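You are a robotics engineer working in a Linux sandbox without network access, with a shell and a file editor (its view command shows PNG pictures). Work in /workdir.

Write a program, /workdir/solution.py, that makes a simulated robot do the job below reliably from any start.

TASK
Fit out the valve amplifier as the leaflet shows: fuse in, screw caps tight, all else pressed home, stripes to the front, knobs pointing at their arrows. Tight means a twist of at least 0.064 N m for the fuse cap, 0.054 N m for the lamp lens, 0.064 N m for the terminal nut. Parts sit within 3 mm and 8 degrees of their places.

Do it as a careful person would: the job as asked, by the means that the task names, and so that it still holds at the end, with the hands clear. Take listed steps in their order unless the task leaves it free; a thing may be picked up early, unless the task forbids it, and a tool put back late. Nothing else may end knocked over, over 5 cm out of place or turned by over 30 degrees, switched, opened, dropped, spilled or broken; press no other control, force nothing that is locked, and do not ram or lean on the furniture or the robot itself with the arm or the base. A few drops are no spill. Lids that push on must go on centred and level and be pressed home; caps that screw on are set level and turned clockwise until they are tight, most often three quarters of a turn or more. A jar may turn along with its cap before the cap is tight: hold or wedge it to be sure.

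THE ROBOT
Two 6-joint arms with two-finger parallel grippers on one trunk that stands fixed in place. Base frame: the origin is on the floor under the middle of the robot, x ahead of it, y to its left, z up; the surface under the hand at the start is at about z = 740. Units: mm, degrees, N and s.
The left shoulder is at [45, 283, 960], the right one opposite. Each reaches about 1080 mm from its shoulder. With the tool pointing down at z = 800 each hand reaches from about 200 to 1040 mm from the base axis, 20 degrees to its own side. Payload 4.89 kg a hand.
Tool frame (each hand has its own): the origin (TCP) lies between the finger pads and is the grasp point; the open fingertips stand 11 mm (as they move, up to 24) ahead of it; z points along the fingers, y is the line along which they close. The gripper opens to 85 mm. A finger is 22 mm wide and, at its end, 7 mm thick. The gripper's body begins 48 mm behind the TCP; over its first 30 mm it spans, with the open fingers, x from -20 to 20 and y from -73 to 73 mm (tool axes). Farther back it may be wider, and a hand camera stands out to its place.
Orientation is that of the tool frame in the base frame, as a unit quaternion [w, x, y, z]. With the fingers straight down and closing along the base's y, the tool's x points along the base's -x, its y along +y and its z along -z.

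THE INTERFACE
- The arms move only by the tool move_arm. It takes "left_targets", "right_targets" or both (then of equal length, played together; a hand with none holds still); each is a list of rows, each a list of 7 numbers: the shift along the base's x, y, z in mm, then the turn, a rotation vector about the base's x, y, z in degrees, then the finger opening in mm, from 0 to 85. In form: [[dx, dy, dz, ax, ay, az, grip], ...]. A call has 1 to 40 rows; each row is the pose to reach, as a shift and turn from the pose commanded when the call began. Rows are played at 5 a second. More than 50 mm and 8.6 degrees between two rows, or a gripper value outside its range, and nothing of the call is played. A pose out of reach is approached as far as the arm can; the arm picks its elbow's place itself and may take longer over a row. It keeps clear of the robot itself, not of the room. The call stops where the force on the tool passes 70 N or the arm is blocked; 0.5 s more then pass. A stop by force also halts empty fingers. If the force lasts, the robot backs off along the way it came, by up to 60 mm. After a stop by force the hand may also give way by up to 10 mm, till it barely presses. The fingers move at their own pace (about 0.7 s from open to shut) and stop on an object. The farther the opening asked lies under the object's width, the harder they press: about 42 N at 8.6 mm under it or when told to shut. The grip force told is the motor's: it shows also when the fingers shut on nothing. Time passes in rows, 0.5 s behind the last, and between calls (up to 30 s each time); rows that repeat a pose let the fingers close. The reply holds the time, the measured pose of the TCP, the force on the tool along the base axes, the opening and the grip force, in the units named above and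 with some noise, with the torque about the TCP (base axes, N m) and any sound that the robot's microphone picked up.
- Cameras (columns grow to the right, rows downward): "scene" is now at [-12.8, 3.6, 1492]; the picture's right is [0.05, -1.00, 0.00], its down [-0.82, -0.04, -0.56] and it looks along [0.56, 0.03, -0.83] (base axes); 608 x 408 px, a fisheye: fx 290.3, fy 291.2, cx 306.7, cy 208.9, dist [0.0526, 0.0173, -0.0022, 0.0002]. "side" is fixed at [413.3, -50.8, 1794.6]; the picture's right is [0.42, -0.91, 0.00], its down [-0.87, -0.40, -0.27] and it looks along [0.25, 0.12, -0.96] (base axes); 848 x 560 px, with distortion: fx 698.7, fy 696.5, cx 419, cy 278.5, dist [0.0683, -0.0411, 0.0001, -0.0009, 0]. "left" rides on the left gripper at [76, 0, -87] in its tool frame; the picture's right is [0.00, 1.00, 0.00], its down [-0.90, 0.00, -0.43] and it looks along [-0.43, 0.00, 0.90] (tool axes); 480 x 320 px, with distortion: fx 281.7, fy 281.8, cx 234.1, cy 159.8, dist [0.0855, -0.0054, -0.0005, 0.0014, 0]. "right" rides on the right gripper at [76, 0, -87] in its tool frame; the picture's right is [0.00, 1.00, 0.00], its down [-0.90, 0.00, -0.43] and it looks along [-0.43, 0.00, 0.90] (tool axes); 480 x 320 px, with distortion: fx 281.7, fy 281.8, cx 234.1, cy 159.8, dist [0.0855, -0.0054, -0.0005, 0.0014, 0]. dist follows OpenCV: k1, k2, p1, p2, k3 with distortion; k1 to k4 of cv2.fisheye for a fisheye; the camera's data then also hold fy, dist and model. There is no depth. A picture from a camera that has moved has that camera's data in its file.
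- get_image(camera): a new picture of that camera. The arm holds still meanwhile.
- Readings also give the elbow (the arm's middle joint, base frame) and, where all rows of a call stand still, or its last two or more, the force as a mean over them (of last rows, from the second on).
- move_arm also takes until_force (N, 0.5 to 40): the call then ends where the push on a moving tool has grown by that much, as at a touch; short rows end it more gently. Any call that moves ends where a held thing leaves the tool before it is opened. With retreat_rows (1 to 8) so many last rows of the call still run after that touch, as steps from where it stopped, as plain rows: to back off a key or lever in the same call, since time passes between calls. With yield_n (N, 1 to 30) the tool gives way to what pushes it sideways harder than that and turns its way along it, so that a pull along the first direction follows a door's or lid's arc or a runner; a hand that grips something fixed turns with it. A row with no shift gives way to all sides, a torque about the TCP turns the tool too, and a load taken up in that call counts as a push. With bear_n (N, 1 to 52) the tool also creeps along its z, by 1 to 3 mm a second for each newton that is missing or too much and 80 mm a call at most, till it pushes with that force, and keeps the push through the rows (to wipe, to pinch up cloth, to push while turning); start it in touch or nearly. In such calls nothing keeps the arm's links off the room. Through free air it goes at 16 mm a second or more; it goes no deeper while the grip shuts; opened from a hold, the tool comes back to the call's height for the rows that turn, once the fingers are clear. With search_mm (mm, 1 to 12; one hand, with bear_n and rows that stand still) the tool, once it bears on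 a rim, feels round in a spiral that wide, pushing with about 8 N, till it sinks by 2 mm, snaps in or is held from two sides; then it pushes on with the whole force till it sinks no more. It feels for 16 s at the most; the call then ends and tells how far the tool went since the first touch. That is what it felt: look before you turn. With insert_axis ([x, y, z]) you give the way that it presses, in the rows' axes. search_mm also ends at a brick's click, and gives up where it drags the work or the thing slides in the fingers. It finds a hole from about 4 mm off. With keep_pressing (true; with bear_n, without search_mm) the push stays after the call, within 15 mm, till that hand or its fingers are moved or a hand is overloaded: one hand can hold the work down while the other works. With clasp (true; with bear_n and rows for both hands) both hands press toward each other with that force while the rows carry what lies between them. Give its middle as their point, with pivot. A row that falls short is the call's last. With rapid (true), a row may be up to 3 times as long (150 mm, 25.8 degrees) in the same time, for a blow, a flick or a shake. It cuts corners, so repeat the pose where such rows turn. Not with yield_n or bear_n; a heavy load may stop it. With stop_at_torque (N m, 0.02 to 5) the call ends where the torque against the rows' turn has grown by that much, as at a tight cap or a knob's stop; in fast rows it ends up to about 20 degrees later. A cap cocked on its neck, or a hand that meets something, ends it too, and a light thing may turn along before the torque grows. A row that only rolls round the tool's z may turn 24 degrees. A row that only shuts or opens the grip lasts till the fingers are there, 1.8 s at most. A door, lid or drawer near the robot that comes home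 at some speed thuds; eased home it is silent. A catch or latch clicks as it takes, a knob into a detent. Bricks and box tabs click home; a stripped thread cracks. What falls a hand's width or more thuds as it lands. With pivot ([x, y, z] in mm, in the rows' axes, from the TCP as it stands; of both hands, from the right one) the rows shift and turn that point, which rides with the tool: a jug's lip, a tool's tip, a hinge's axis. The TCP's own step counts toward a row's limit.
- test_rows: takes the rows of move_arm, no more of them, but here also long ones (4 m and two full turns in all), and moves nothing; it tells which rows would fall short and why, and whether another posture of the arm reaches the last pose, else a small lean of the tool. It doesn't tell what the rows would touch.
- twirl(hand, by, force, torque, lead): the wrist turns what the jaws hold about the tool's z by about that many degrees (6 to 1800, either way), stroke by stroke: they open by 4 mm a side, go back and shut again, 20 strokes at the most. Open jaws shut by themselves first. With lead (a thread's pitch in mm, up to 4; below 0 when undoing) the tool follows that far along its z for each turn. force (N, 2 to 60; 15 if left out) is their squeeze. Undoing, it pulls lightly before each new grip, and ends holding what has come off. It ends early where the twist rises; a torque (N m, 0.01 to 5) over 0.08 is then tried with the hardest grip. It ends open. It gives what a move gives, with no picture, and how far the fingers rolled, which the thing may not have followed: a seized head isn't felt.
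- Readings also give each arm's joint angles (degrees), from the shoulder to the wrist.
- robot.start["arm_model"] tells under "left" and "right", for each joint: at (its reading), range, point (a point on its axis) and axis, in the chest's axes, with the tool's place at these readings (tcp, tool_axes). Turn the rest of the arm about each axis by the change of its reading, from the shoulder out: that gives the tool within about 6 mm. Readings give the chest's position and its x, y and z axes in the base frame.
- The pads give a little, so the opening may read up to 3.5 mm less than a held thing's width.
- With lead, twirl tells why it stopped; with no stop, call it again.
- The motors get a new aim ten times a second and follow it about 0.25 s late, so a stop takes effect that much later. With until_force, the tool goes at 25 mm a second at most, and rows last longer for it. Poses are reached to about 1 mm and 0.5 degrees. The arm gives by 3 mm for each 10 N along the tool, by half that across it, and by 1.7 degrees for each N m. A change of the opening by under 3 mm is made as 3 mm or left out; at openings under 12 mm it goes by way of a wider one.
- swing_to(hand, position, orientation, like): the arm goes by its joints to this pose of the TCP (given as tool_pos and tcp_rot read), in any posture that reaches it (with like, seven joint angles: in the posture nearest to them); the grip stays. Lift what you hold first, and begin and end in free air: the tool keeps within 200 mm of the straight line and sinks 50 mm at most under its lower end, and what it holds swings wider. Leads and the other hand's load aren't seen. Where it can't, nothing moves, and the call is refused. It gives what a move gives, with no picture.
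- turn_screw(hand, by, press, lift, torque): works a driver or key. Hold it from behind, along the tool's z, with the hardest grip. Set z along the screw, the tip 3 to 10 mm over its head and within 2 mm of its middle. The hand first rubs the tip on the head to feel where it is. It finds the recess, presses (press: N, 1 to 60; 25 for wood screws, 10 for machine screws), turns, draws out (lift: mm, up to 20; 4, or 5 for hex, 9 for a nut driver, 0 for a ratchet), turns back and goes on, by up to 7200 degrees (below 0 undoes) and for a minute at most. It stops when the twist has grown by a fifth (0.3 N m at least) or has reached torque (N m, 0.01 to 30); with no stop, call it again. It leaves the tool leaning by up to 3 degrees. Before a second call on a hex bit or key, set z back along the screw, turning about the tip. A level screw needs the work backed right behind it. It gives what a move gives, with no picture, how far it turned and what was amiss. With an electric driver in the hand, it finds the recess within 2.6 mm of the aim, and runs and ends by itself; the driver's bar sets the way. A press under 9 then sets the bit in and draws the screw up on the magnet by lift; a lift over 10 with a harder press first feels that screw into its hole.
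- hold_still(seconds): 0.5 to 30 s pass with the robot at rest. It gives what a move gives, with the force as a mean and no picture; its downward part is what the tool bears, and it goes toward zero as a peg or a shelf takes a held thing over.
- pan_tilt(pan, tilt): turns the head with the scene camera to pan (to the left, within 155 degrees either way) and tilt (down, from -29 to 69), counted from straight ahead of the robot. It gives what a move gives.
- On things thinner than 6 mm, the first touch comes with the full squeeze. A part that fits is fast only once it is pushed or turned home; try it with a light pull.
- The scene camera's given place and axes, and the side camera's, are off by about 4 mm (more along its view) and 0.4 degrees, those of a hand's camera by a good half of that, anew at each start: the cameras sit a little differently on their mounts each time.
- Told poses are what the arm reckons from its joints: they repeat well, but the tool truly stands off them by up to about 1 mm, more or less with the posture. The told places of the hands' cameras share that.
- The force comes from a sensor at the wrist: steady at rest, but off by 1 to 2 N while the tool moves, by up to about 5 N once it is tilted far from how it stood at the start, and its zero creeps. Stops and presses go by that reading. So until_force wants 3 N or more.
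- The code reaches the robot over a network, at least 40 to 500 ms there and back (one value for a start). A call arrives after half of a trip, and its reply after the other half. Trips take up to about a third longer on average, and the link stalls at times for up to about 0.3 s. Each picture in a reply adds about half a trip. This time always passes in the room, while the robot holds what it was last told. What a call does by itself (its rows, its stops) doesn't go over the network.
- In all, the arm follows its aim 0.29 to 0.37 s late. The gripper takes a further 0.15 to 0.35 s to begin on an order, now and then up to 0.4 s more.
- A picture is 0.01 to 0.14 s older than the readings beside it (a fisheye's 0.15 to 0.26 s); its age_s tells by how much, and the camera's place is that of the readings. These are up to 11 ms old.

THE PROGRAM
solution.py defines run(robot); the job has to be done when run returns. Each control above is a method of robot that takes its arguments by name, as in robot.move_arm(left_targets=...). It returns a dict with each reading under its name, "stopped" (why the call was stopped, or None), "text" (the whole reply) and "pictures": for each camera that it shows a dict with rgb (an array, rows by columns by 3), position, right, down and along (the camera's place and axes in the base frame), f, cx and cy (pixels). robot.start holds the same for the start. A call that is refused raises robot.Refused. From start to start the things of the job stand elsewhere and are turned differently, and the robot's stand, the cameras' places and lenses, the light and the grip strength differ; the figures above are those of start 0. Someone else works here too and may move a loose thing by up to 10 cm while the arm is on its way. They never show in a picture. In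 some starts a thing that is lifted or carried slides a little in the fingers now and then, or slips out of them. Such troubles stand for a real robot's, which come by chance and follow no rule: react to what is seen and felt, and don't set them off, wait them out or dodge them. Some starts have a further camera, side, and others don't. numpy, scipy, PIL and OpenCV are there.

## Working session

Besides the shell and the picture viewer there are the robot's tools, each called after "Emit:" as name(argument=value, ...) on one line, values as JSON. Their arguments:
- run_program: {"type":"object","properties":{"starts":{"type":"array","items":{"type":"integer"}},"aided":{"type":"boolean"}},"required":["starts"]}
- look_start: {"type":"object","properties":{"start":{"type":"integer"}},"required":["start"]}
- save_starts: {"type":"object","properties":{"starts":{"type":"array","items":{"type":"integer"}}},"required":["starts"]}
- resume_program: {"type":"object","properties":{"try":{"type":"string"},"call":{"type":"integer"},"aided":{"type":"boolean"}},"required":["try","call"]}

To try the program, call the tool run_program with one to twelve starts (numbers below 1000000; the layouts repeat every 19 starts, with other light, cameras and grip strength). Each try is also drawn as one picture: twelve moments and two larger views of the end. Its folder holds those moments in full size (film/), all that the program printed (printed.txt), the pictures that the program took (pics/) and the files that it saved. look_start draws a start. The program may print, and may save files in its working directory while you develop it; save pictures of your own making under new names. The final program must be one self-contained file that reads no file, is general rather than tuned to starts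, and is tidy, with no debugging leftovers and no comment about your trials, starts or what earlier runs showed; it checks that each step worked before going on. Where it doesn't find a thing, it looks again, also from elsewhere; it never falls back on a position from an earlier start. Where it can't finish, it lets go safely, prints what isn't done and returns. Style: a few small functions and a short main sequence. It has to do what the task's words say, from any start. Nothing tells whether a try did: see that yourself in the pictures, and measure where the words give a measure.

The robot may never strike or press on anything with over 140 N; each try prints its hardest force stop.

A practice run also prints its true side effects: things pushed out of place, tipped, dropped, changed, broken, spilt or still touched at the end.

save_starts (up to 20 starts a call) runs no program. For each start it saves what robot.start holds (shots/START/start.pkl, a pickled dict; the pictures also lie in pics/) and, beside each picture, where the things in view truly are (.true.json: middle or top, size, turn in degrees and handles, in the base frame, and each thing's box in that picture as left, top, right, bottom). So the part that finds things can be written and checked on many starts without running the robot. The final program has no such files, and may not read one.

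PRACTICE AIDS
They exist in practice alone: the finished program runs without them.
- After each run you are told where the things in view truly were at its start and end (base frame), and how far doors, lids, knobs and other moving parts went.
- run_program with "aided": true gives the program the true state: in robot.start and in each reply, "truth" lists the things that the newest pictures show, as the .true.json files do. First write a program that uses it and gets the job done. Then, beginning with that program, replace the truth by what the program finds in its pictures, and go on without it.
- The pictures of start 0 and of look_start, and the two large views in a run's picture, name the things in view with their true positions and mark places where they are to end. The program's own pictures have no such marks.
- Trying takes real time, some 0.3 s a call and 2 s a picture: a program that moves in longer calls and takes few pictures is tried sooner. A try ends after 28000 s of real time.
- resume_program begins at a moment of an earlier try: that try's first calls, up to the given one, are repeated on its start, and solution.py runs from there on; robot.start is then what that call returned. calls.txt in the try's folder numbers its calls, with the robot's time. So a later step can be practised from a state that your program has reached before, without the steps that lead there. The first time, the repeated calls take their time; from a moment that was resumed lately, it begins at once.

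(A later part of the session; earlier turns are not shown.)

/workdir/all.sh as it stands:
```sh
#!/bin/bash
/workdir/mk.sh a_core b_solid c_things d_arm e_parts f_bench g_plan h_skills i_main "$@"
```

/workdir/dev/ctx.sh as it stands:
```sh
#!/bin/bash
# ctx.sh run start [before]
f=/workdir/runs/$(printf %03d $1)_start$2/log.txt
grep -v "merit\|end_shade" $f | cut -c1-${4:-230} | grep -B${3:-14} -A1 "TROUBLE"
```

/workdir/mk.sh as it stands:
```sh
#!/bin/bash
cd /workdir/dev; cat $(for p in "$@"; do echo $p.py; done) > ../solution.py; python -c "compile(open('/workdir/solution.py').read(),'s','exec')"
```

Emit:
run_program(starts=[232,233,234,235,236,237,238,239,240,241,242,243], aided=true)

```text
start 232: the program ran to its end; ended at 2282 s after 919 calls; force stops 0; side effects: none; picture: runs/047_start232/film.png
truly, at the start (base frame, mm): amplifier chassis middle [640.0, 95.0, 793.0], turned -90.0 degrees; cartridge fuse middle [496.0, 373.0, 760.0], turned 87.0 degrees; output valve middle [703.0, 295.0, 807.0], turned 87.0 degrees; output valve middle [706.0, 363.0, 807.0], turned 87.0 degrees; rectifier valve middle [633.0, 298.0, 796.0], turned 87.0 degrees; driver valve middle [493.0, 305.0, 780.0], turned 87.0 degrees; driver valve middle [563.0, 301.0, 780.0], turned 87.0 degrees; filter capacitor middle [413.0, 366.0, 754.0], turned 163.0 degrees; filter capacitor middle [473.0, 75.0, 754.0], turned -73.0 degrees; screening can middle [508.0, -114.0, 755.0], turned -87.0 degrees; screening can middle [443.0, -88.0, 755.0], turned -104.0 degrees; pointer knob middle [636.0, -97.0, 748.0], turned 56.0 degrees; pointer knob middle [696.0, -179.0, 748.0], turned -102.0 degrees; pointer knob middle [590.0, -136.0, 748.0], turned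 -106.0 degrees; fuse cap middle [499.0, -178.0, 753.0], turned -104.0 degrees; lamp lens middle [687.0, -137.0, 749.0], turned -94.0 degrees
truly, at the end (base frame, mm): amplifier chassis middle [640.0, 95.0, 793.0], turned -90.0 degrees; cartridge fuse middle [578.0, 223.0, 808.0], turned -30.0 degrees; output valve middle [637.0, 183.0, 837.0], turned 90.0 degrees; output valve middle [638.0, 7.0, 837.0], turned 90.0 degrees; rectifier valve middle [698.0, 95.0, 826.0], turned 90.0 degrees; driver valve middle [637.0, 124.0, 810.0], turned 180.0 degrees; driver valve middle [637.0, 66.0, 810.0], turned 0.0 degrees; filter capacitor middle [698.0, 143.0, 812.0], turned 90.0 degrees; filter capacitor middle [698.0, 47.0, 812.0], turned 90.0 degrees; screening can middle [637.0, 66.0, 819.0], turned -46.0 degrees; screening can middle [637.0, 124.0, 819.0], turned 163.0 degrees; pointer knob middle [578.0, 95.0, 801.0], turned -89.0 degrees; pointer knob middle [578.0, 53.0, 801.0], turned -89.0 degrees; pointer knob middle [578.0, 137.0, 801.0], turned -90.0 degrees; fuse cap middle [578.0, 223.0, 815.0], turned -91.0 degrees; lamp lens middle [578.0, 182.0, 803.0], turned -62.0 degrees
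Looking again: the knob is not where it was seen.
Looking again: the capacitor left the fingers.
The amplifier is fitted out.

start 233: the program ran to its end; ended at 2302 s after 786 calls; force stops 0; side effects: none; picture: runs/047_start233/film.png
truly, at the start (base frame, mm): amplifier chassis middle [690.0, 95.0, 793.0], turned -90.0 degrees; cartridge fuse middle [584.0, 384.0, 760.0], turned 90.0 degrees; output valve middle [794.0, 316.0, 807.0], turned 90.0 degrees; output valve middle [794.0, 384.0, 807.0], turned 90.0 degrees; rectifier valve middle [724.0, 316.0, 796.0], turned 90.0 degrees; driver valve middle [584.0, 316.0, 780.0], turned 90.0 degrees; driver valve middle [654.0, 316.0, 780.0], turned 90.0 degrees; filter capacitor middle [478.0, 327.0, 754.0], turned 27.0 degrees; filter capacitor middle [479.0, 191.0, 754.0], turned 43.0 degrees; screening can middle [629.0, -265.0, 755.0], turned 71.0 degrees; screening can middle [761.0, -130.0, 755.0], turned 87.0 degrees; pointer knob middle [699.0, -85.0, 748.0], turned -92.0 degrees; pointer knob middle [706.0, -152.0, 748.0], turned -92.0 degrees; pointer knob middle [664.0, -156.0, 748.0], turned -91.0 degrees; fuse cap middle [557.0, -191.0, 753.0], turned -99.0 degrees; lamp lens middle [616.0, -124.0, 749.0], turned -53.0 degrees
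truly, at the end (base frame, mm): amplifier chassis middle [690.0, 95.0, 793.0], turned -90.0 degrees; cartridge fuse middle [628.0, 223.0, 808.0], turned 75.0 degrees; output valve middle [688.0, 7.0, 837.0], turned 90.0 degrees; output valve middle [687.0, 183.0, 837.0], turned 90.0 degrees; rectifier valve middle [748.0, 95.0, 826.0], turned 90.0 degrees; driver valve middle [687.0, 124.0, 810.0], turned 0.0 degrees; driver valve middle [687.0, 66.0, 810.0], turned 0.0 degrees; filter capacitor middle [748.0, 143.0, 812.0], turned 90.0 degrees; filter capacitor middle [748.0, 47.0, 812.0], turned 90.0 degrees; screening can middle [687.0, 124.0, 819.0], turned -46.0 degrees; screening can middle [687.0, 66.0, 819.0], turned 104.0 degrees; pointer knob middle [628.0, 95.0, 801.0], turned -91.0 degrees; pointer knob middle [628.0, 53.0, 801.0], turned -91.0 degrees; pointer knob middle [628.0, 137.0, 801.0], turned -90.0 degrees; fuse cap middle [628.0, 223.0, 815.0], turned -51.0 degrees; lamp lens middle [628.0, 182.0, 803.0], turned -65.0 degrees
The amplifier is fitted out.

start 234: the program ran to its end; ended at 2488 s after 848 calls; force stops 0; side effects: none; picture: runs/047_start234/film.png
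truly, at the start (base frame, mm): amplifier chassis middle [765.0, -103.0, 793.0], turned -172.0 degrees; cartridge fuse middle [631.0, 180.0, 760.0], turned 90.0 degrees; output valve middle [842.0, 114.0, 807.0], turned 90.0 degrees; output valve middle [841.0, 182.0, 807.0], turned 90.0 degrees; rectifier valve middle [772.0, 113.0, 796.0], turned 90.0 degrees; driver valve middle [632.0, 112.0, 780.0], turned 90.0 degrees; driver valve middle [702.0, 113.0, 780.0], turned 90.0 degrees; filter capacitor middle [974.0, 192.0, 754.0], turned 94.0 degrees; filter capacitor middle [562.0, -31.0, 754.0], turned 36.0 degrees; screening can middle [588.0, -263.0, 755.0], turned -39.0 degrees; screening can middle [853.0, -328.0, 755.0], turned 77.0 degrees; pointer knob middle [692.0, -247.0, 748.0], turned -61.0 degrees; pointer knob middle [927.0, -353.0, 748.0], turned -67.0 degrees; pointer knob middle [787.0, -354.0, 748.0], turned -60.0 degrees; fuse cap middle [747.0, -449.0, 749.0], turned 84.0 degrees; lamp lens middle [575.0, -348.0, 749.0], turned 44.0 degrees
truly, at the end (base frame, mm): amplifier chassis middle [765.0, -103.0, 793.0], turned -172.0 degrees; output valve middle [678.0, -112.0, 837.0], turned 8.0 degrees; output valve middle [852.0, -88.0, 837.0], turned 8.0 degrees; rectifier valve middle [773.0, -160.0, 826.0], turned 8.0 degrees; driver valve middle [736.0, -104.0, 810.0], turned 8.0 degrees; filter capacitor middle [726.0, -167.0, 812.0], turned 8.0 degrees; filter capacitor middle [821.0, -154.0, 812.0], turned 8.0 degrees; screening can middle [793.0, -96.0, 819.0], turned 111.0 degrees; screening can middle [736.0, -104.0, 819.0], turned -144.0 degrees; pointer knob middle [798.0, -36.0, 801.0], turned -171.0 degrees; pointer knob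 middle [715.0, -47.0, 801.0], turned -172.0 degrees; pointer knob middle [756.0, -42.0, 801.0], turned -172.0 degrees; fuse cap middle [883.0, -24.0, 815.0], turned -154.0 degrees; lamp lens middle [843.0, -29.0, 803.0], turned 40.0 degrees; terminal nut middle [670.0, -54.0, 803.0], turned 156.0 degrees; terminal nut middle [630.0, -59.0, 803.0], turned 169.0 degrees
The amplifier is fitted out.

start 235: the program ran to its end; ended at 2208 s after 903 calls; force stops 0; side effects: none; picture: runs/047_start235/film.png
truly, at the start (base frame, mm): amplifier chassis middle [690.0, 95.0, 793.0], turned -90.0 degrees; cartridge fuse middle [565.0, 368.0, 760.0], turned 88.0 degrees; output valve middle [772.0, 291.0, 807.0], turned 88.0 degrees; output valve middle [775.0, 359.0, 807.0], turned 88.0 degrees; rectifier valve middle [702.0, 294.0, 796.0], turned 88.0 degrees; driver valve middle [563.0, 300.0, 780.0], turned 88.0 degrees; driver valve middle [632.0, 297.0, 780.0], turned 88.0 degrees; filter capacitor middle [478.0, 357.0, 754.0], turned 129.0 degrees; filter capacitor middle [485.0, 44.0, 754.0], turned -180.0 degrees; screening can middle [783.0, -158.0, 755.0], turned -13.0 degrees; screening can middle [545.0, -290.0, 755.0], turned 139.0 degrees; pointer knob middle [705.0, -124.0, 748.0], turned -110.0 degrees; pointer knob middle [560.0, -138.0, 748.0], turned 105.0 degrees; pointer knob middle [556.0, -11.0, 748.0], turned -102.0 degrees; fuse cap middle [545.0, -189.0, 753.0], turned -74.0 degrees; lamp lens middle [547.0, 32.0, 749.0], turned -38.0 degrees
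truly, at the end (base frame, mm): amplifier chassis middle [690.0, 95.0, 793.0], turned -90.0 degrees; cartridge fuse middle [627.0, 223.0, 808.0], turned -150.0 degrees; output valve middle [687.0, 183.0, 837.0], turned 90.0 degrees; output valve middle [687.0, 7.0, 837.0], turned 90.0 degrees; rectifier valve middle [748.0, 95.0, 826.0], turned 90.0 degrees; driver valve middle [687.0, 124.0, 810.0], turned 0.0 degrees; driver valve middle [687.0, 66.0, 810.0], turned -180.0 degrees; filter capacitor middle [748.0, 143.0, 812.0], turned 90.0 degrees; filter capacitor middle [748.0, 47.0, 812.0], turned 90.0 degrees; screening can middle [687.0, 66.0, 819.0], turned 76.0 degrees; screening can middle [687.0, 124.0, 819.0], turned -105.0 degrees; pointer knob middle [628.0, 53.0, 801.0], turned -92.0 degrees; pointer knob middle [628.0, 95.0, 801.0], turned -89.0 degrees; pointer knob middle [628.0, 137.0, 801.0], turned -91.0 degrees; fuse cap middle [628.0, 223.0, 815.0], turned -37.0 degrees; lamp lens middle [628.0, 182.0, 803.0], turned -67.0 degrees
Looking again: the screening can is not where it was seen.
The amplifier is fitted out.

start 236: the program ran to its end; ended at 2473 s after 998 calls; force stops 0; side effects: none; picture: runs/047_start236/film.png
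truly, at the start (base frame, mm): amplifier chassis middle [645.0, 0.0, 793.0], turned -159.0 degrees; cartridge fuse middle [545.0, 284.0, 760.0], turned 90.0 degrees; output valve middle [755.0, 216.0, 807.0], turned 90.0 degrees; output valve middle [755.0, 284.0, 807.0], turned 90.0 degrees; rectifier valve middle [685.0, 216.0, 796.0], turned 90.0 degrees; driver valve middle [545.0, 216.0, 780.0], turned 90.0 degrees; driver valve middle [615.0, 216.0, 780.0], turned 90.0 degrees; filter capacitor middle [549.0, 165.0, 754.0], turned -100.0 degrees; filter capacitor middle [624.0, 170.0, 753.0], turned -90.0 degrees; screening can middle [530.0, -252.0, 755.0], turned 18.0 degrees; screening can middle [788.0, -246.0, 755.0], turned -117.0 degrees; pointer knob middle [780.0, -172.0, 748.0], turned 147.0 degrees; pointer knob middle [733.0, -170.0, 748.0], turned -93.0 degrees; pointer knob middle [714.0, -255.0, 748.0], turned -97.0 degrees; fuse cap middle [591.0, -212.0, 753.0], turned -103.0 degrees; lamp lens middle [551.0, -193.0, 749.0], turned -21.0 degrees
truly, at the end (base frame, mm): amplifier chassis middle [645.0, 0.0, 793.0], turned -159.0 degrees; cartridge fuse middle [743.0, 104.0, 808.0], turned 67.0 degrees; output valve middle [562.0, -28.0, 837.0], turned 21.0 degrees; output valve middle [727.0, 34.0, 837.0], turned 21.0 degrees; rectifier valve middle [666.0, -54.0, 826.0], turned 21.0 degrees; driver valve middle [671.0, 13.0, 810.0], turned 111.0 degrees; driver valve middle [617.0, -8.0, 810.0], turned 21.0 degrees; filter capacitor middle [710.0, -37.0, 812.0], turned 21.0 degrees; filter capacitor middle [621.0, -71.0, 812.0], turned 21.0 degrees; screening can middle [671.0, 13.0, 819.0], turned 126.0 degrees; screening can middle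 [617.0, -7.0, 819.0], turned -90.0 degrees; pointer knob middle [584.0, 43.0, 801.0], turned -159.0 degrees; pointer knob middle [623.0, 58.0, 801.0], turned -159.0 degrees; pointer knob middle [662.0, 73.0, 801.0], turned -158.0 degrees; lamp lens middle [704.0, 89.0, 803.0], turned -15.0 degrees; terminal nut middle [542.0, 27.0, 803.0], turned 84.0 degrees
Looking again: the capacitor is not where it was seen.
The amplifier is fitted out.

start 237: the program ran to its end; ended at 2285 s after 826 calls; force stops 0; side effects: none; picture: runs/047_start237/film.png
truly, at the start (base frame, mm): amplifier chassis middle [562.0, 34.0, 793.0], turned -157.0 degrees; cartridge fuse middle [485.0, 318.0, 760.0], turned 89.0 degrees; output valve middle [694.0, 247.0, 807.0], turned 89.0 degrees; output valve middle [695.0, 315.0, 807.0], turned 89.0 degrees; rectifier valve middle [624.0, 248.0, 796.0], turned 89.0 degrees; driver valve middle [484.0, 250.0, 780.0], turned 89.0 degrees; driver valve middle [554.0, 249.0, 780.0], turned 89.0 degrees; filter capacitor middle [437.0, 214.0, 753.0], turned -128.0 degrees; filter capacitor middle [767.0, 308.0, 754.0], turned 0.0 degrees; screening can middle [716.0, -233.0, 755.0], turned -175.0 degrees; screening can middle [524.0, -320.0, 755.0], turned 129.0 degrees; pointer knob middle [640.0, -178.0, 748.0], turned 21.0 degrees; pointer knob middle [633.0, -237.0, 748.0], turned -88.0 degrees; pointer knob middle [528.0, -194.0, 748.0], turned 130.0 degrees; fuse cap middle [535.0, -140.0, 753.0], turned -85.0 degrees; lamp lens middle [763.0, -57.0, 749.0], turned -158.0 degrees
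truly, at the end (base frame, mm): amplifier chassis middle [562.0, 34.0, 793.0], turned -157.0 degrees; cartridge fuse middle [656.0, 140.0, 808.0], turned 142.0 degrees; output valve middle [642.0, 71.0, 837.0], turned 23.0 degrees; output valve middle [480.0, 3.0, 837.0], turned 23.0 degrees; rectifier valve middle [585.0, -20.0, 826.0], turned 23.0 degrees; driver valve middle [588.0, 48.0, 810.0], turned -67.0 degrees; driver valve middle [534.0, 26.0, 810.0], turned 113.0 degrees; filter capacitor middle [629.0, -1.0, 812.0], turned 23.0 degrees; filter capacitor middle [540.0, -38.0, 812.0], turned 23.0 degrees; screening can middle [534.0, 26.0, 819.0], turned 156.0 degrees; screening can middle [588.0, 48.0, 819.0], turned -145.0 degrees; pointer knob middle [499.0, 75.0, 801.0], turned -154.0 degrees; pointer knob middle [538.0, 91.0, 801.0], turned -157.0 degrees; pointer knob middle [577.0, 107.0, 801.0], turned -158.0 degrees; fuse cap middle [656.0, 141.0, 815.0], turned -139.0 degrees; lamp lens middle [618.0, 125.0, 803.0], turned -101.0 degrees
The amplifier is fitted out.

start 238: the program ran to its end; ended at 2288 s after 914 calls; force stops 0; side effects: none; picture: runs/047_start238/film.png
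truly, at the start (base frame, mm): amplifier chassis middle [640.0, -55.0, 793.0], turned -90.0 degrees; cartridge fuse middle [495.0, 234.0, 760.0], turned 90.0 degrees; output valve middle [705.0, 166.0, 807.0], turned 90.0 degrees; output valve middle [705.0, 234.0, 807.0], turned 90.0 degrees; rectifier valve middle [635.0, 166.0, 796.0], turned 90.0 degrees; driver valve middle [495.0, 166.0, 780.0], turned 90.0 degrees; driver valve middle [565.0, 166.0, 780.0], turned 90.0 degrees; filter capacitor middle [459.0, -7.0, 754.0], turned -151.0 degrees; filter capacitor middle [490.0, 71.0, 754.0], turned -44.0 degrees; screening can middle [457.0, -132.0, 755.0], turned -174.0 degrees; screening can middle [495.0, -249.0, 755.0], turned -139.0 degrees; pointer knob middle [713.0, -277.0, 748.0], turned -84.0 degrees; pointer knob middle [667.0, -287.0, 748.0], turned -93.0 degrees; pointer knob middle [556.0, -254.0, 748.0], turned -88.0 degrees; fuse cap middle [498.0, -374.0, 749.0], turned 80.0 degrees; lamp lens middle [766.0, -165.0, 749.0], turned -67.0 degrees
truly, at the end (base frame, mm): amplifier chassis middle [640.0, -55.0, 793.0], turned -90.0 degrees; cartridge fuse middle [578.0, 73.0, 808.0], turned 45.0 degrees; output valve middle [637.0, -143.0, 837.0], turned 90.0 degrees; output valve middle [637.0, 33.0, 837.0], turned 90.0 degrees; rectifier valve middle [698.0, -55.0, 826.0], turned 90.0 degrees; driver valve middle [637.0, -26.0, 810.0], turned 0.0 degrees; driver valve middle [637.0, -84.0, 810.0], turned -180.0 degrees; filter capacitor middle [698.0, -7.0, 812.0], turned 90.0 degrees; filter capacitor middle [698.0, -103.0, 812.0], turned 90.0 degrees; screening can middle [637.0, -26.0, 819.0], turned -123.0 degrees; screening can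 middle [637.0, -84.0, 819.0], turned 29.0 degrees; pointer knob middle [578.0, -97.0, 801.0], turned -89.0 degrees; pointer knob middle [578.0, -55.0, 801.0], turned -90.0 degrees; pointer knob middle [578.0, -13.0, 801.0], turned -90.0 degrees; fuse cap middle [578.0, 73.0, 815.0], turned -10.0 degrees; lamp lens middle [578.0, 32.0, 803.0], turned -97.0 degrees
Looking again: the black nut is not where it was seen.
The amplifier is fitted out.

start 239: the program ran to its end; ended at 2195 s after 848 calls; force stops 0; side effects: none; picture: runs/047_start239/film.png
truly, at the start (base frame, mm): amplifier chassis middle [708.0, -57.0, 793.0], turned -92.0 degrees; cartridge fuse middle [545.0, 234.0, 760.0], turned 90.0 degrees; output valve middle [755.0, 166.0, 807.0], turned 90.0 degrees; output valve middle [755.0, 234.0, 807.0], turned 90.0 degrees; rectifier valve middle [685.0, 166.0, 796.0], turned 90.0 degrees; driver valve middle [545.0, 166.0, 780.0], turned 90.0 degrees; driver valve middle [615.0, 166.0, 780.0], turned 90.0 degrees; filter capacitor middle [504.0, 27.0, 754.0], turned 126.0 degrees; filter capacitor middle [462.0, 165.0, 754.0], turned -169.0 degrees; screening can middle [544.0, -190.0, 755.0], turned 58.0 degrees; screening can middle [779.0, -300.0, 755.0], turned 140.0 degrees; pointer knob middle [708.0, -279.0, 748.0], turned -73.0 degrees; pointer knob middle [577.0, -321.0, 748.0], turned -129.0 degrees; pointer knob middle [691.0, -328.0, 748.0], turned -83.0 degrees; fuse cap middle [632.0, -314.0, 753.0], turned -104.0 degrees; lamp lens middle [506.0, -49.0, 749.0], turned -107.0 degrees
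truly, at the end (base frame, mm): amplifier chassis middle [708.0, -57.0, 793.0], turned -92.0 degrees; cartridge fuse middle [651.0, 74.0, 808.0], turned -17.0 degrees; output valve middle [708.0, 31.0, 837.0], turned 88.0 degrees; output valve middle [702.0, -145.0, 837.0], turned 88.0 degrees; rectifier valve middle [766.0, -59.0, 826.0], turned 88.0 degrees; driver valve middle [706.0, -27.0, 810.0], turned 88.0 degrees; driver valve middle [704.0, -86.0, 810.0], turned 88.0 degrees; filter capacitor middle [764.0, -107.0, 812.0], turned 88.0 degrees; filter capacitor middle [768.0, -11.0, 812.0], turned 88.0 degrees; screening can middle [706.0, -28.0, 819.0], turned -119.0 degrees; screening can middle [704.0, -86.0, 819.0], turned -78.0 degrees; pointer knob middle [644.0, -96.0, 801.0], turned -93.0 degrees; pointer knob middle [648.0, -12.0, 801.0], turned -91.0 degrees; pointer knob middle [646.0, -54.0, 801.0], turned -92.0 degrees; fuse cap middle [651.0, 74.0, 815.0], turned -30.0 degrees; lamp lens middle [649.0, 33.0, 803.0], turned 34.0 degrees
Looking again: the lamp lens is not where it was seen.
The amplifier is fitted out.

start 240: the program ran to its end; ended at 2309 s after 787 calls; force stops 0; side effects: none; picture: runs/047_start240/film.png
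truly, at the start (base frame, mm): amplifier chassis middle [685.0, 72.0, 793.0], turned -91.0 degrees; cartridge fuse middle [545.0, 334.0, 760.0], turned 90.0 degrees; output valve middle [755.0, 266.0, 807.0], turned 90.0 degrees; output valve middle [755.0, 334.0, 807.0], turned 90.0 degrees; rectifier valve middle [685.0, 266.0, 796.0], turned 90.0 degrees; driver valve middle [545.0, 266.0, 780.0], turned 90.0 degrees; driver valve middle [615.0, 266.0, 780.0], turned 90.0 degrees; filter capacitor middle [521.0, 16.0, 754.0], turned 82.0 degrees; filter capacitor middle [456.0, 139.0, 753.0], turned 97.0 degrees; screening can middle [525.0, -93.0, 755.0], turned -99.0 degrees; screening can middle [764.0, -154.0, 755.0], turned -36.0 degrees; pointer knob middle [559.0, -179.0, 748.0], turned -82.0 degrees; pointer knob middle [695.0, -201.0, 748.0], turned -86.0 degrees; pointer knob middle [630.0, -189.0, 748.0], turned 25.0 degrees; fuse cap middle [690.0, -241.0, 753.0], turned -84.0 degrees; lamp lens middle [563.0, -292.0, 749.0], turned -81.0 degrees
truly, at the end (base frame, mm): amplifier chassis middle [685.0, 72.0, 793.0], turned -91.0 degrees; output valve middle [680.0, -16.0, 837.0], turned 89.0 degrees; output valve middle [684.0, 160.0, 837.0], turned 89.0 degrees; rectifier valve middle [743.0, 70.0, 826.0], turned 89.0 degrees; driver valve middle [683.0, 101.0, 810.0], turned 179.0 degrees; driver valve middle [682.0, 43.0, 810.0], turned 89.0 degrees; filter capacitor middle [742.0, 23.0, 812.0], turned 89.0 degrees; filter capacitor middle [744.0, 119.0, 812.0], turned 89.0 degrees; screening can middle [683.0, 101.0, 819.0], turned 117.0 degrees; screening can middle [681.0, 43.0, 819.0], turned 115.0 degrees; pointer knob middle [624.0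, 115.0, 801.0], turned -90.0 degrees; pointer knob middle [622.0, 31.0, 801.0], turned -90.0 degrees; pointer knob middle [623.0, 73.0, 801.0], turned -91.0 degrees; fuse cap middle [626.0, 201.0, 815.0], turned -7.0 degrees; lamp lens middle [625.0, 160.0, 803.0], turned -49.0 degrees; terminal nut middle [621.0, -14.0, 803.0], turned -145.0 degrees
The amplifier is fitted out.

start 241: the program ran to its end; ended at 2100 s after 853 calls; force stops 0; side effects: none; picture: runs/047_start241/film.png
truly, at the start (base frame, mm): amplifier chassis middle [740.0, 45.0, 793.0], turned -90.0 degrees; cartridge fuse middle [629.0, 325.0, 760.0], turned 91.0 degrees; output valve middle [839.0, 259.0, 807.0], turned 91.0 degrees; output valve middle [839.0, 327.0, 807.0], turned 91.0 degrees; rectifier valve middle [769.0, 258.0, 796.0], turned 91.0 degrees; driver valve middle [630.0, 257.0, 780.0], turned 91.0 degrees; driver valve middle [699.0, 258.0, 780.0], turned 91.0 degrees; filter capacitor middle [557.0, 135.0, 754.0], turned -102.0 degrees; filter capacitor middle [542.0, 311.0, 754.0], turned 122.0 degrees; screening can middle [624.0, -171.0, 755.0], turned -98.0 degrees; screening can middle [570.0, 43.0, 755.0], turned 143.0 degrees; pointer knob middle [743.0, -184.0, 748.0], turned -159.0 degrees; pointer knob middle [747.0, -231.0, 748.0], turned -83.0 degrees; pointer knob middle [578.0, -111.0, 748.0], turned -93.0 degrees; fuse cap middle [757.0, -141.0, 753.0], turned -121.0 degrees; lamp lens middle [802.0, -165.0, 749.0], turned -85.0 degrees
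truly, at the end (base frame, mm): amplifier chassis middle [740.0, 45.0, 793.0], turned -90.0 degrees; cartridge fuse middle [678.0, 173.0, 808.0], turned 75.0 degrees; output valve middle [737.0, -43.0, 837.0], turned 90.0 degrees; output valve middle [737.0, 133.0, 837.0], turned 90.0 degrees; rectifier valve middle [799.0, 45.0, 826.0], turned 90.0 degrees; driver valve middle [737.0, 74.0, 810.0], turned -180.0 degrees; driver valve middle [737.0, 16.0, 810.0], turned 90.0 degrees; filter capacitor middle [798.0, -3.0, 812.0], turned 90.0 degrees; filter capacitor middle [798.0, 93.0, 812.0], turned 90.0 degrees; screening can middle [737.0, 16.0, 819.0], turned -107.0 degrees; screening can middle [737.0, 74.0, 819.0], turned -151.0 degrees; pointer knob middle [678.0, 45.0, 801.0], turned -90.0 degrees; pointer knob middle [678.0, 3.0, 801.0], turned -89.0 degrees; pointer knob middle [678.0, 87.0, 801.0], turned -90.0 degrees; fuse cap middle [678.0, 173.0, 815.0], turned -178.0 degrees; lamp lens middle [678.0, 132.0, 803.0], turned 35.0 degrees
Looking again: the lamp lens is not where it was seen.
The amplifier is fitted out.

start 242: the program ran to its end; ended at 2321 s after 802 calls; force stops 0; side effects: none; picture: runs/047_start242/film.png
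truly, at the start (base frame, mm): amplifier chassis middle [711.0, 57.0, 793.0], turned 99.0 degrees; cartridge fuse middle [545.0, 334.0, 760.0], turned 90.0 degrees; output valve middle [755.0, 266.0, 807.0], turned 90.0 degrees; output valve middle [755.0, 334.0, 807.0], turned 90.0 degrees; rectifier valve middle [685.0, 266.0, 796.0], turned 90.0 degrees; driver valve middle [545.0, 266.0, 780.0], turned 90.0 degrees; driver valve middle [615.0, 266.0, 780.0], turned 90.0 degrees; filter capacitor middle [479.0, 98.0, 754.0], turned 22.0 degrees; filter capacitor middle [491.0, 233.0, 754.0], turned 24.0 degrees; screening can middle [618.0, -324.0, 755.0], turned -136.0 degrees; screening can middle [523.0, -133.0, 755.0], turned -123.0 degrees; pointer knob middle [809.0, -150.0, 748.0], turned -101.0 degrees; pointer knob middle [672.0, -196.0, 748.0], turned 175.0 degrees; pointer knob middle [676.0, -138.0, 748.0], turned -85.0 degrees; fuse cap middle [499.0, -227.0, 753.0], turned -63.0 degrees; lamp lens middle [526.0, -19.0, 749.0], turned -78.0 degrees
truly, at the end (base frame, mm): amplifier chassis middle [711.0, 57.0, 793.0], turned 99.0 degrees; cartridge fuse middle [792.0, -59.0, 808.0], turned -36.0 degrees; output valve middle [700.0, 144.0, 837.0], turned -81.0 degrees; output valve middle [728.0, -29.0, 837.0], turned -81.0 degrees; rectifier valve middle [654.0, 48.0, 826.0], turned -81.0 degrees; driver valve middle [719.0, 29.0, 810.0], turned -81.0 degrees; driver valve middle [710.0, 86.0, 810.0], turned 9.0 degrees; filter capacitor middle [662.0, 0.0, 812.0], turned -81.0 degrees; filter capacitor middle [646.0, 95.0, 812.0], turned -81.0 degrees; screening can middle [709.0, 86.0, 819.0], turned -123.0 degrees; screening can middle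 [719.0, 29.0, 819.0], turned 57.0 degrees; pointer knob middle [766.0, 108.0, 801.0], turned 99.0 degrees; pointer knob middle [779.0, 25.0, 801.0], turned 100.0 degrees; pointer knob middle [772.0, 67.0, 801.0], turned 100.0 degrees; fuse cap middle [793.0, -59.0, 815.0], turned -141.0 degrees; lamp lens middle [786.0, -19.0, 803.0], turned -22.0 degrees
The amplifier is fitted out.

start 243: the program ran to its end; ended at 2444 s after 906 calls; force stops 0; side effects: none; picture: runs/047_start243/film.png
truly, at the start (base frame, mm): amplifier chassis middle [618.0, -34.0, 793.0], turned -2.0 degrees; cartridge fuse middle [495.0, 234.0, 760.0], turned 90.0 degrees; output valve middle [705.0, 166.0, 807.0], turned 90.0 degrees; output valve middle [705.0, 234.0, 807.0], turned 90.0 degrees; rectifier valve middle [635.0, 166.0, 796.0], turned 90.0 degrees; driver valve middle [495.0, 166.0, 780.0], turned 90.0 degrees; driver valve middle [565.0, 166.0, 780.0], turned 90.0 degrees; filter capacitor middle [687.0, 100.0, 754.0], turned -120.0 degrees; filter capacitor middle [436.0, 177.0, 754.0], turned 175.0 degrees; screening can middle [588.0, -174.0, 755.0], turned -4.0 degrees; screening can middle [540.0, -420.0, 755.0], turned -3.0 degrees; pointer knob middle [723.0, -187.0, 748.0], turned -153.0 degrees; pointer knob middle [747.0, -250.0, 748.0], turned -23.0 degrees; pointer knob middle [577.0, -225.0, 748.0], turned -99.0 degrees; fuse cap middle [510.0, -318.0, 749.0], turned -160.0 degrees; lamp lens middle [621.0, -315.0, 749.0], turned -96.0 degrees
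truly, at the end (base frame, mm): amplifier chassis middle [618.0, -34.0, 793.0], turned -2.0 degrees; cartridge fuse middle [488.0, -91.0, 808.0], turned 133.0 degrees; output valve middle [531.0, -34.0, 837.0], turned 178.0 degrees; output valve middle [706.0, -40.0, 837.0], turned 178.0 degrees; rectifier valve middle [621.0, 24.0, 826.0], turned 178.0 degrees; driver valve middle [589.0, -36.0, 810.0], turned 178.0 degrees; driver valve middle [647.0, -38.0, 810.0], turned 178.0 degrees; filter capacitor middle [668.0, 22.0, 812.0], turned 178.0 degrees; filter capacitor middle [572.0, 26.0, 812.0], turned 178.0 degrees; screening can middle [647.0, -38.0, 819.0], turned -26.0 degrees; screening can middle [589.0, -36.0, 819.0], turned 57.0 degrees; pointer knob middle [616.0, -96.0, 801.0], turned -3.0 degrees; pointer knob middle [658.0, -98.0, 801.0], turned -2.0 degrees; pointer knob middle [574.0, -94.0, 801.0], turned -1.0 degrees; fuse cap middle [488.0, -91.0, 815.0], turned 73.0 degrees; lamp lens middle [529.0, -93.0, 803.0], turned -37.0 degrees
The amplifier is fitted out.
```

View /workdir/runs/047_start236/film.png

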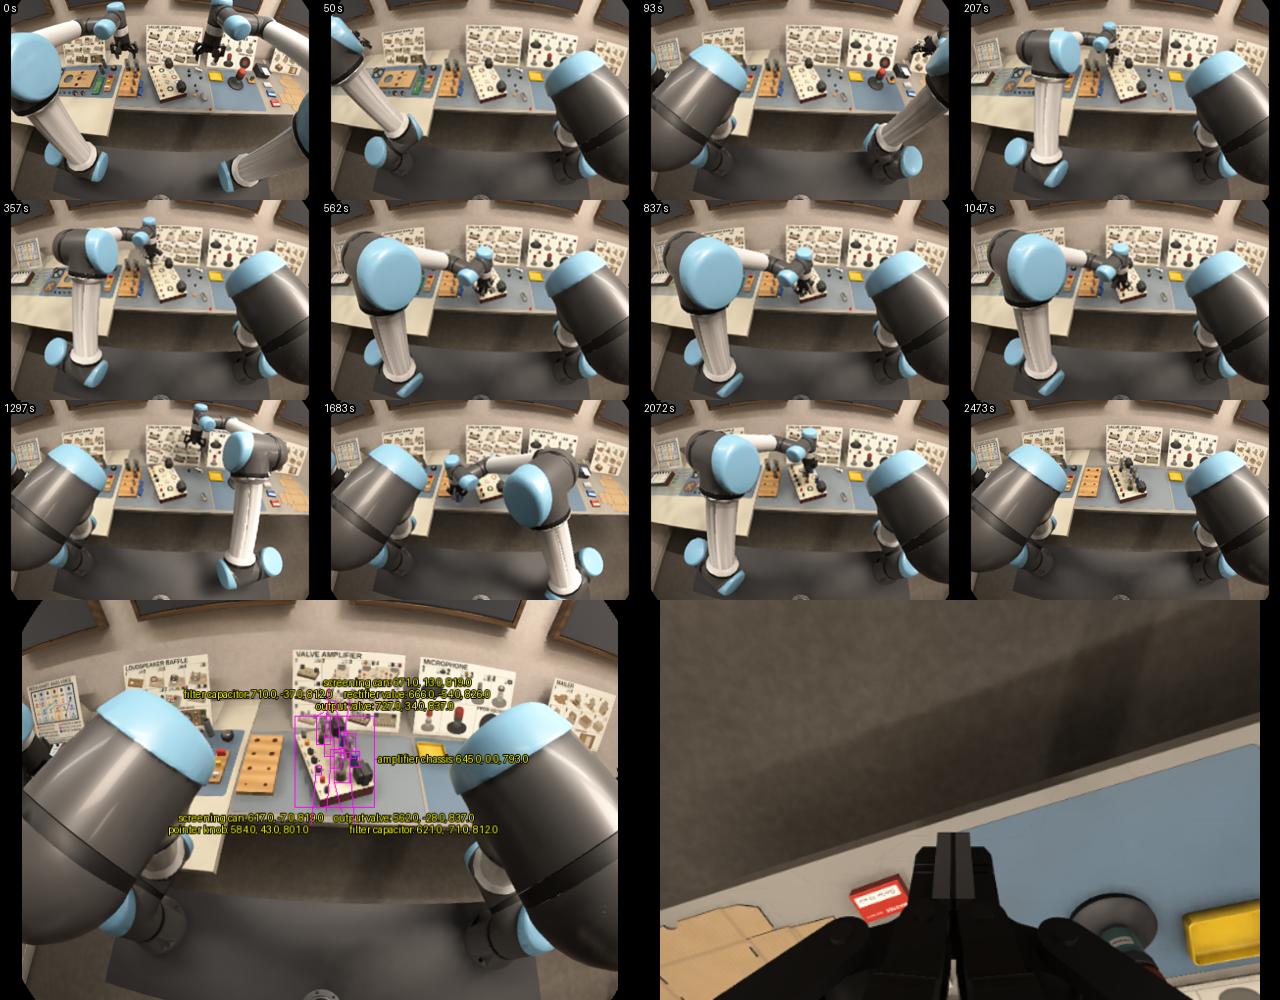

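```bash
cd /workdir; for s in $(seq 232 243); do f=runs/047_start$s/log.txt; echo "$s troubles $(grep -c TROUBLE $f) slid $(grep -c SLID $f) thud $(grep -c thud $f) crack $(grep -ci crack $f) searches $(grep -c ' search ' $f) notHome $(grep -c 'is_home -> False' $f) roll $(grep -c roll_out $f) STOP $(grep -c STOP $f) $(tail -1 $f)"; done; dev/ctx.sh 47 232 12 200; dev/ctx.sh 47 236 8 200
```

```text
232 troubles 2 slid 0 thud 0 crack 0 searches 1 notHome 0 roll 0 STOP 1  919   2282  END real 1641 cpu 165
233 troubles 0 slid 0 thud 0 crack 0 searches 1 notHome 0 roll 0 STOP 0  786   2302  END real 1568 cpu 107
234 troubles 0 slid 0 thud 0 crack 0 searches 0 notHome 0 roll 0 STOP 0  848   2488  END real 1715 cpu 130
235 troubles 1 slid 0 thud 0 crack 0 searches 5 notHome 0 roll 0 STOP 0  903   2208  END real 1564 cpu 128
236 troubles 1 slid 0 thud 0 crack 0 searches 3 notHome 0 roll 5 STOP 0  998   2473  END real 1807 cpu 194
237 troubles 0 slid 0 thud 0 crack 0 searches 5 notHome 0 roll 0 STOP 0  826   2285  END real 1641 cpu 132
238 troubles 1 slid 0 thud 0 crack 0 searches 4 notHome 0 roll 0 STOP 0  914   2288  END real 1701 cpu 170
239 troubles 1 slid 0 thud 0 crack 0 searches 2 notHome 0 roll 0 STOP 0  848   2195  END real 1586 cpu 143
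240 troubles 0 slid 0 thud 0 crack 0 searches 4 notHome 0 roll 0 STOP 0  787   2309  END real 1610 cpu 120
241 troubles 1 slid 0 thud 0 crack 0 searches 1 notHome 0 roll 0 STOP 0  853   2100  END real 1459 cpu 129
242 troubles 0 slid 0 thud 0 crack 0 searches 2 notHome 0 roll 0 STOP 0  802   2321  END real 1602 cpu 122
243 troubles 0 slid 0 thud 0 crack 0 searches 1 notHome 0 roll 0 STOP 0  906   2444  END real 1885 cpu 208
 361   1143    twirl [0.3, -0.4, 0.6] 90.0 2  [577.8, 7.7, 822.9] -3.0
 363   1154    twirl [0.2, -0.1, 0.5] 90.0 2  [578.1, 7.8, 823.0] -2.9
 365   1166    twirl [0.5, -0.5, 0.6] 90.0 2  [578.1, 7.8, 822.8] -2.7
 367   1182    twirl [-0.1, -0.4, 0.7] 14.0 2 the twist at the wrist rose to the torque asked for [578.1, 7.8, 822.9] 69.5
 369   1196    twirl [-0.1, -0.6, 0.5] 1.0 2 the twist at the wrist rose to the torque asked for [578.2, 8.0, 823.0] 83.5
 371   1198   press 
 374   1204    sink -> -0.1 F4 [577.7   7.8 834.9  60.    0.1] [-0.5, -0.3, 2.1]
 375   1205   is_home -> True red nut [577.7   7.8 803.1] S180 q0.71
 375   1205  fill =========== 5 knob real 836 cpu 42
 375   1205   find_mark 
 380   1213    refit -> knob [ 588.5 -134.5  748. ] S0 q0.16 | err [-47.5 -37.5   0. ] dyaw -146 tilt 0 n58
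 382   1218    refit -> knob [ 592.3 -135.8  748. ] S0 q0.18 | err [-43.7 -38.8   0. ] dyaw -146 tilt 0 n41
 382   1218  TROUBLE the knob is not where it was seen ['run', 'fill_all', 'fill', 'find_mark', 'locate']
 382   1218  last reply: taken
--
 588   1595    refit -> capacitor [473.2  75.2 753.4] L17 q0.58 | err [ 0.2  0.2 -0.6] yaw -73 tilt 90 n177
 588   1595    refit -> capacitor [473.2  75.2 753.4] L17 q0.57 | err [ 0.2  0.2 -0.6] yaw -73 tilt 90 n177
 588   1595    refit -> capacitor [473.2  75.2 753.4] L17 q0.57 | err [ 0.2  0.2 -0.6] yaw -73 tilt 90 n177
 588   1595    pattern -> 0.223
 588   1595    pattern -> -0.29
 588   1595   find_bottom -> capacitor [473.2  75.2 753.4] L17 q0.60 | err [ 0.2  0.2 -0.6] yaw -73 tilt 90
 588   1595   take_hold left [498.1  82.8 768.6  17.  -25. ] w27 o41 c13.8 to [566.  369.1 760. ]
 592   1608    refit -> capacitor [473.4  75.3 753.4] L17 q0.66 | err [ 0.4  0.3 -0.6] yaw -73 tilt 90 n72
 592   1608    refit -> capacitor [473.5  75.3 753.4] L17 q0.66 | err [ 0.5  0.3 -0.6] yaw -73 tilt 90 n72
 592   1608    refit -> capacitor [473.5  75.3 753.4] L17 q0.66 | err [ 0.5  0.3 -0.6] yaw -73 tilt 90 n72
 595   1614   set_down [558.1 381.7 807.7 -58.   65. ]
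 596   1616    STOP stopped in row 4 (left hand): the held thing left the tool; the commanded pose is now the measured one
 596   1616  TROUBLE the capacitor left the fingers ['run', 'fill_all', 'fill', 'advance', 'set_down', 'travel', 'glide', 'play', 'play', 'follow']
 596   1616  last reply: t: 1615.7 left_tool_pos: [498.7, 82.7, 902.6] left_tcp_rot: [-0.21, -0.147, 0.966, -0.033] left_contact_force: [1.4, 0.0, 1.4] left_moment: [0.04, 0.14, 0.0] left_finger_gap: 
 542   1512    sink -> -5.8 F3 [548.5 172.1 784.9  90.2  -0.2] [0.9, -0.5, -0.6]
 544   1517   find_bottom 
 552   1532    refit -> capacitor [542.3 156.7 753.4] L2 q0.13 | err [52.3 -8.3 -0.6] yaw 89 tilt 90 n170
 552   1532    refit -> capacitor [541.5 168.9 753.4] L13 q0.20 | err [51.5  3.9 -0.6] yaw 89 tilt 90 n166
 552   1532    refit -> capacitor [547.2 167.6 753.4] L16 q0.19 | err [57.2  2.6 -0.6] yaw 89 tilt 90 n156
 556   1541    refit -> capacitor [545.  157.2 753.4] L3 q0.18 | err [55.  -7.8 -0.6] yaw 89 tilt 90 n70
 556   1541    refit -> capacitor [543.5 159.1 753.4] L12 q0.21 | err [53.5 -5.9 -0.6] yaw 89 tilt 90 n70
 556   1541    refit -> capacitor [543.9 164.6 753.4] L2 q0.20 | err [53.9 -0.4 -0.6] yaw 89 tilt 90 n70
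 556   1541  TROUBLE the capacitor is not where it was seen ['run', 'fill_all', 'fill', 'find_bottom', 'locate']
 556   1541  last reply: taken
```

```bash
cd /workdir; grep -A16 " inspect" runs/047_start236/log.txt | cut -c1-150 | head -8; grep -v "merit" runs/047_start236/log.txt | awk '/=========== 8/{p=1} /=========== 10/{p=0} p' | grep -v "refit\|pattern\|mark_in" | cut -c1-170 | head -60; ./all.sh; cmp solution.py dev/final_v2.py && echo same; wc solution.py; python -m pyflakes solution.py 2>&1 | head; grep -n "open(\|pickle\|truth\|/workdir\|start [0-9]" solution.py
```

```text
 985   2451  inspect 
 994   2465   refit -> fuse cap [742.9 103.3 814.8] S111 q0.43 | err [-0.1 -0.7 -0.2] dyaw 9 tilt 0 n95
 994   2465   refit -> lamp lens [704.5  88.9 802.8] S111 q0.44 | err [ 0.5 -0.1 -0.2] dyaw 36 tilt 0 n97
 994   2465   refit -> black nut [504.6  13.3 803. ] S111 q0.48 n68
 994   2465   refit -> red nut [541.9  27.1 803. ] S111 q0.45 n100
 994   2465   refit -> knob [662.5  72.9 801. ] S-69 q0.57 | err [ 0.5 -0.1  0. ] dyaw -1 tilt 0 n171
 994   2465   refit -> knob [623.3  57.9 801. ] S-69 q0.54 | err [ 0.3 -0.1  0. ] dyaw -0 tilt 0 n174
 994   2465   refit -> knob [584.2  43.1 801. ] S-69 q0.50 | err [0.2 0.1 0. ] dyaw -0 tilt 0 n161
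 475   1347  fill =========== 8 capacitor real 940 cpu 50
 475   1347   find_bottom 
 486   1370   find_bottom -> capacitor [548.5 165.6 753.4] L-10 q0.48 | err [-0.5  0.6 -0.6] yaw -100 tilt 90
 486   1370   roll_out capacitor [548.5 165.6 753.4] L-10 q0.48 | err [-0.5  0.6 -0.6] yaw -100 tilt 90
 489   1383    sink -> -6.4 F3 [555.6 171.9 784.3  75.2   0. ] [0.9, -0.2, -0.3]
 491   1388   find_bottom 
 499   1404   find_bottom -> capacitor [554.3 164.7 753.4] L-180 q0.48 | err [64.3 -0.3 -0.6] yaw 89 tilt 90
 499   1404   roll_out capacitor [554.3 164.7 753.4] L-180 q0.48 | err [64.3 -0.3 -0.6] yaw 89 tilt 90
 502   1416    sink -> -4.6 F3 [548.9 171.7 786.1  90.4   0.1] [1.1, 0.4, -1.2]
 504   1422   find_bottom 
 513   1437   find_bottom -> capacitor [554.  166.3 753.4] L-177 q0.48 | err [64.   1.3 -0.6] yaw 89 tilt 90
 513   1437   roll_out capacitor [554.  166.3 753.4] L-177 q0.48 | err [64.   1.3 -0.6] yaw 89 tilt 90
 516   1449    sink -> -5.0 F3 [547.5 172.2 785.7  89.8   0. ] [1.3, 0.8, -1.1]
 518   1454   find_bottom 
 527   1470   find_bottom -> capacitor [534.7 164.6 753.4] L1 q0.48 | err [44.7 -0.4 -0.6] yaw 89 tilt 90
 527   1470   roll_out capacitor [534.7 164.6 753.4] L1 q0.48 | err [44.7 -0.4 -0.6] yaw 89 tilt 90
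 530   1483    sink -> -5.8 F3 [540.8 171.8 784.9  90.   -0.2] [1.3, 0.5, -0.6]
 532   1488   find_bottom 
 538   1499   find_bottom -> capacitor [543.4 164.5 753.4] L0 q0.48 | err [53.4 -0.5 -0.6] yaw 89 tilt 90
 538   1499   roll_out capacitor [543.4 164.5 753.4] L0 q0.48 | err [53.4 -0.5 -0.6] yaw 89 tilt 90
 542   1512    sink -> -5.8 F3 [548.5 172.1 784.9  90.2  -0.2] [0.9, -0.5, -0.6]
 544   1517   find_bottom 
 556   1541  TROUBLE the capacitor is not where it was seen ['run', 'fill_all', 'fill', 'find_bottom', 'locate']
 556   1541  last reply: taken
 556   1541  let_go 
 557   1544  survey 
 612   1615  survey -> chassis [644.8   0.1] -159.2 rack [650.4 250. ] 0.0 cloud 55244 capacitor 496,165L 0.44*0.46; can 531,-251L 0.39*0.50; capacitor 620,171L 0.37*0.44
 612   1615  fill =========== 8 capacitor real 1114 cpu 76
 612   1615   find_bottom 
 622   1639   find_bottom -> capacitor [490.  164.9 753.4] L-1 q0.46 | err [-0.  -0.1 -0.6] yaw 89 tilt 90
 622   1639   take_hold right [495.5 164.8 770.1  -0.7   0. ] w27 o41 c8.4 to [ 634.  -192.7  753.4]
 629   1683   set_down [ 660.6 -200.2  770.5  -15.7   -0. ]
 633   1692    sink -> 5.9 F4 [ 660.7 -199.   770.4  -15.9    0. ] [-0.1, -0.5, -0.1]
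 635   1696   find_bottom 
 641   1707   find_bottom -> capacitor [ 653.8 -200.1  753.4] L-16 q0.46 | err [-0.2 -0.1 -0.6] yaw 74 tilt 90
 641   1707   take_hold right [ 672.2 -205.4  767.   -16.4  -45. ] w27 o41 c11.6 to [615.4 284.  760. ]
 648   1726   set_down [602.6 284.3 800.7  -1.4  45. ]
 653   1740    sink -> -0.8 F5 [602.8 283.8 799.9  -1.4  44.9] [1.7, -4.3, 3.2]
 655   1743   find_mark 
 661   1751   take_hold left [616.2 283.4 808.7  90.6   0. ] w27 o41 c8.3 to [710.3 -37.1 790. ]
 673   1780   install 
 679   1792    sink -> 5.3 F9 [710.9 -37.1 844.4 -24.1  -0.1] [-0.5, 0.3, 0.0]
 680   1795    heard snap
 680   1795    sink -> 0.3 F18 [710.9 -37.4 839.4 -24.1  -0. ] [0.1, -0.9, -9.0]
 682   1799   press 
 685   1807    sink -> 0.5 F25 [711.  -38.  868.4 -30.1   0. ] [0.6, 0.1, 2.3]
 686   1808   is_home -> True capacitor [710.7 -37.2 811.5] S111 q0.46 | err [  0.7  -0.2 -41.5] dyaw -0 tilt 1
 686   1808  fill =========== 9 capacitor real 1324 cpu 126
 686   1808   find_bottom 
 697   1824   find_bottom -> capacitor [624.8 170.2 753.4] L180 q0.44 | err [0.8 0.2 0.4] yaw -90 tilt 90
 697   1824   take_hold left [624.8 170.2 764.  270.    0. ] w65 o79 c12.1 to [ 683.4 -186.5  753.4]
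 705   1850   set_down [ 665.2 -197.9  763.7  -60.    -0. ]
 709   1859    sink -> 5.8 F4 [ 665.5 -197.3  763.5  -60.1    0.3] [-0.5, 0.1, 0.2]
 711   1863   find_bottom 
 719   1878   find_bottom -> capacitor [ 665.4 -197.1  753.4] L-150 q0.44 | err [ 0.4 -0.1  0.4] yaw -60 tilt 90
 719   1878   take_hold left [ 648.8 -206.7  767.  -150.   -45. ] w27 o41 c11.6 to [615.4 284.  760. ]
 729   1906   set_down [611.6 298.1 801.1 -75.   45. ]
 734   1918    sink -> -0.5 F5 [612.  298.6 800.6 -75.1  45.1] [-2.0, -0.7, -0.2]
 736   1922   find_mark 
 752   1955   take_hold left [615.4 284.6 808.7 302.9   0. ] w27 o41 c7.3 to [620.5 -71.2 790. ]
same
 1662 10648 83104 solution.py
python3.13: No module named pyflakes
```

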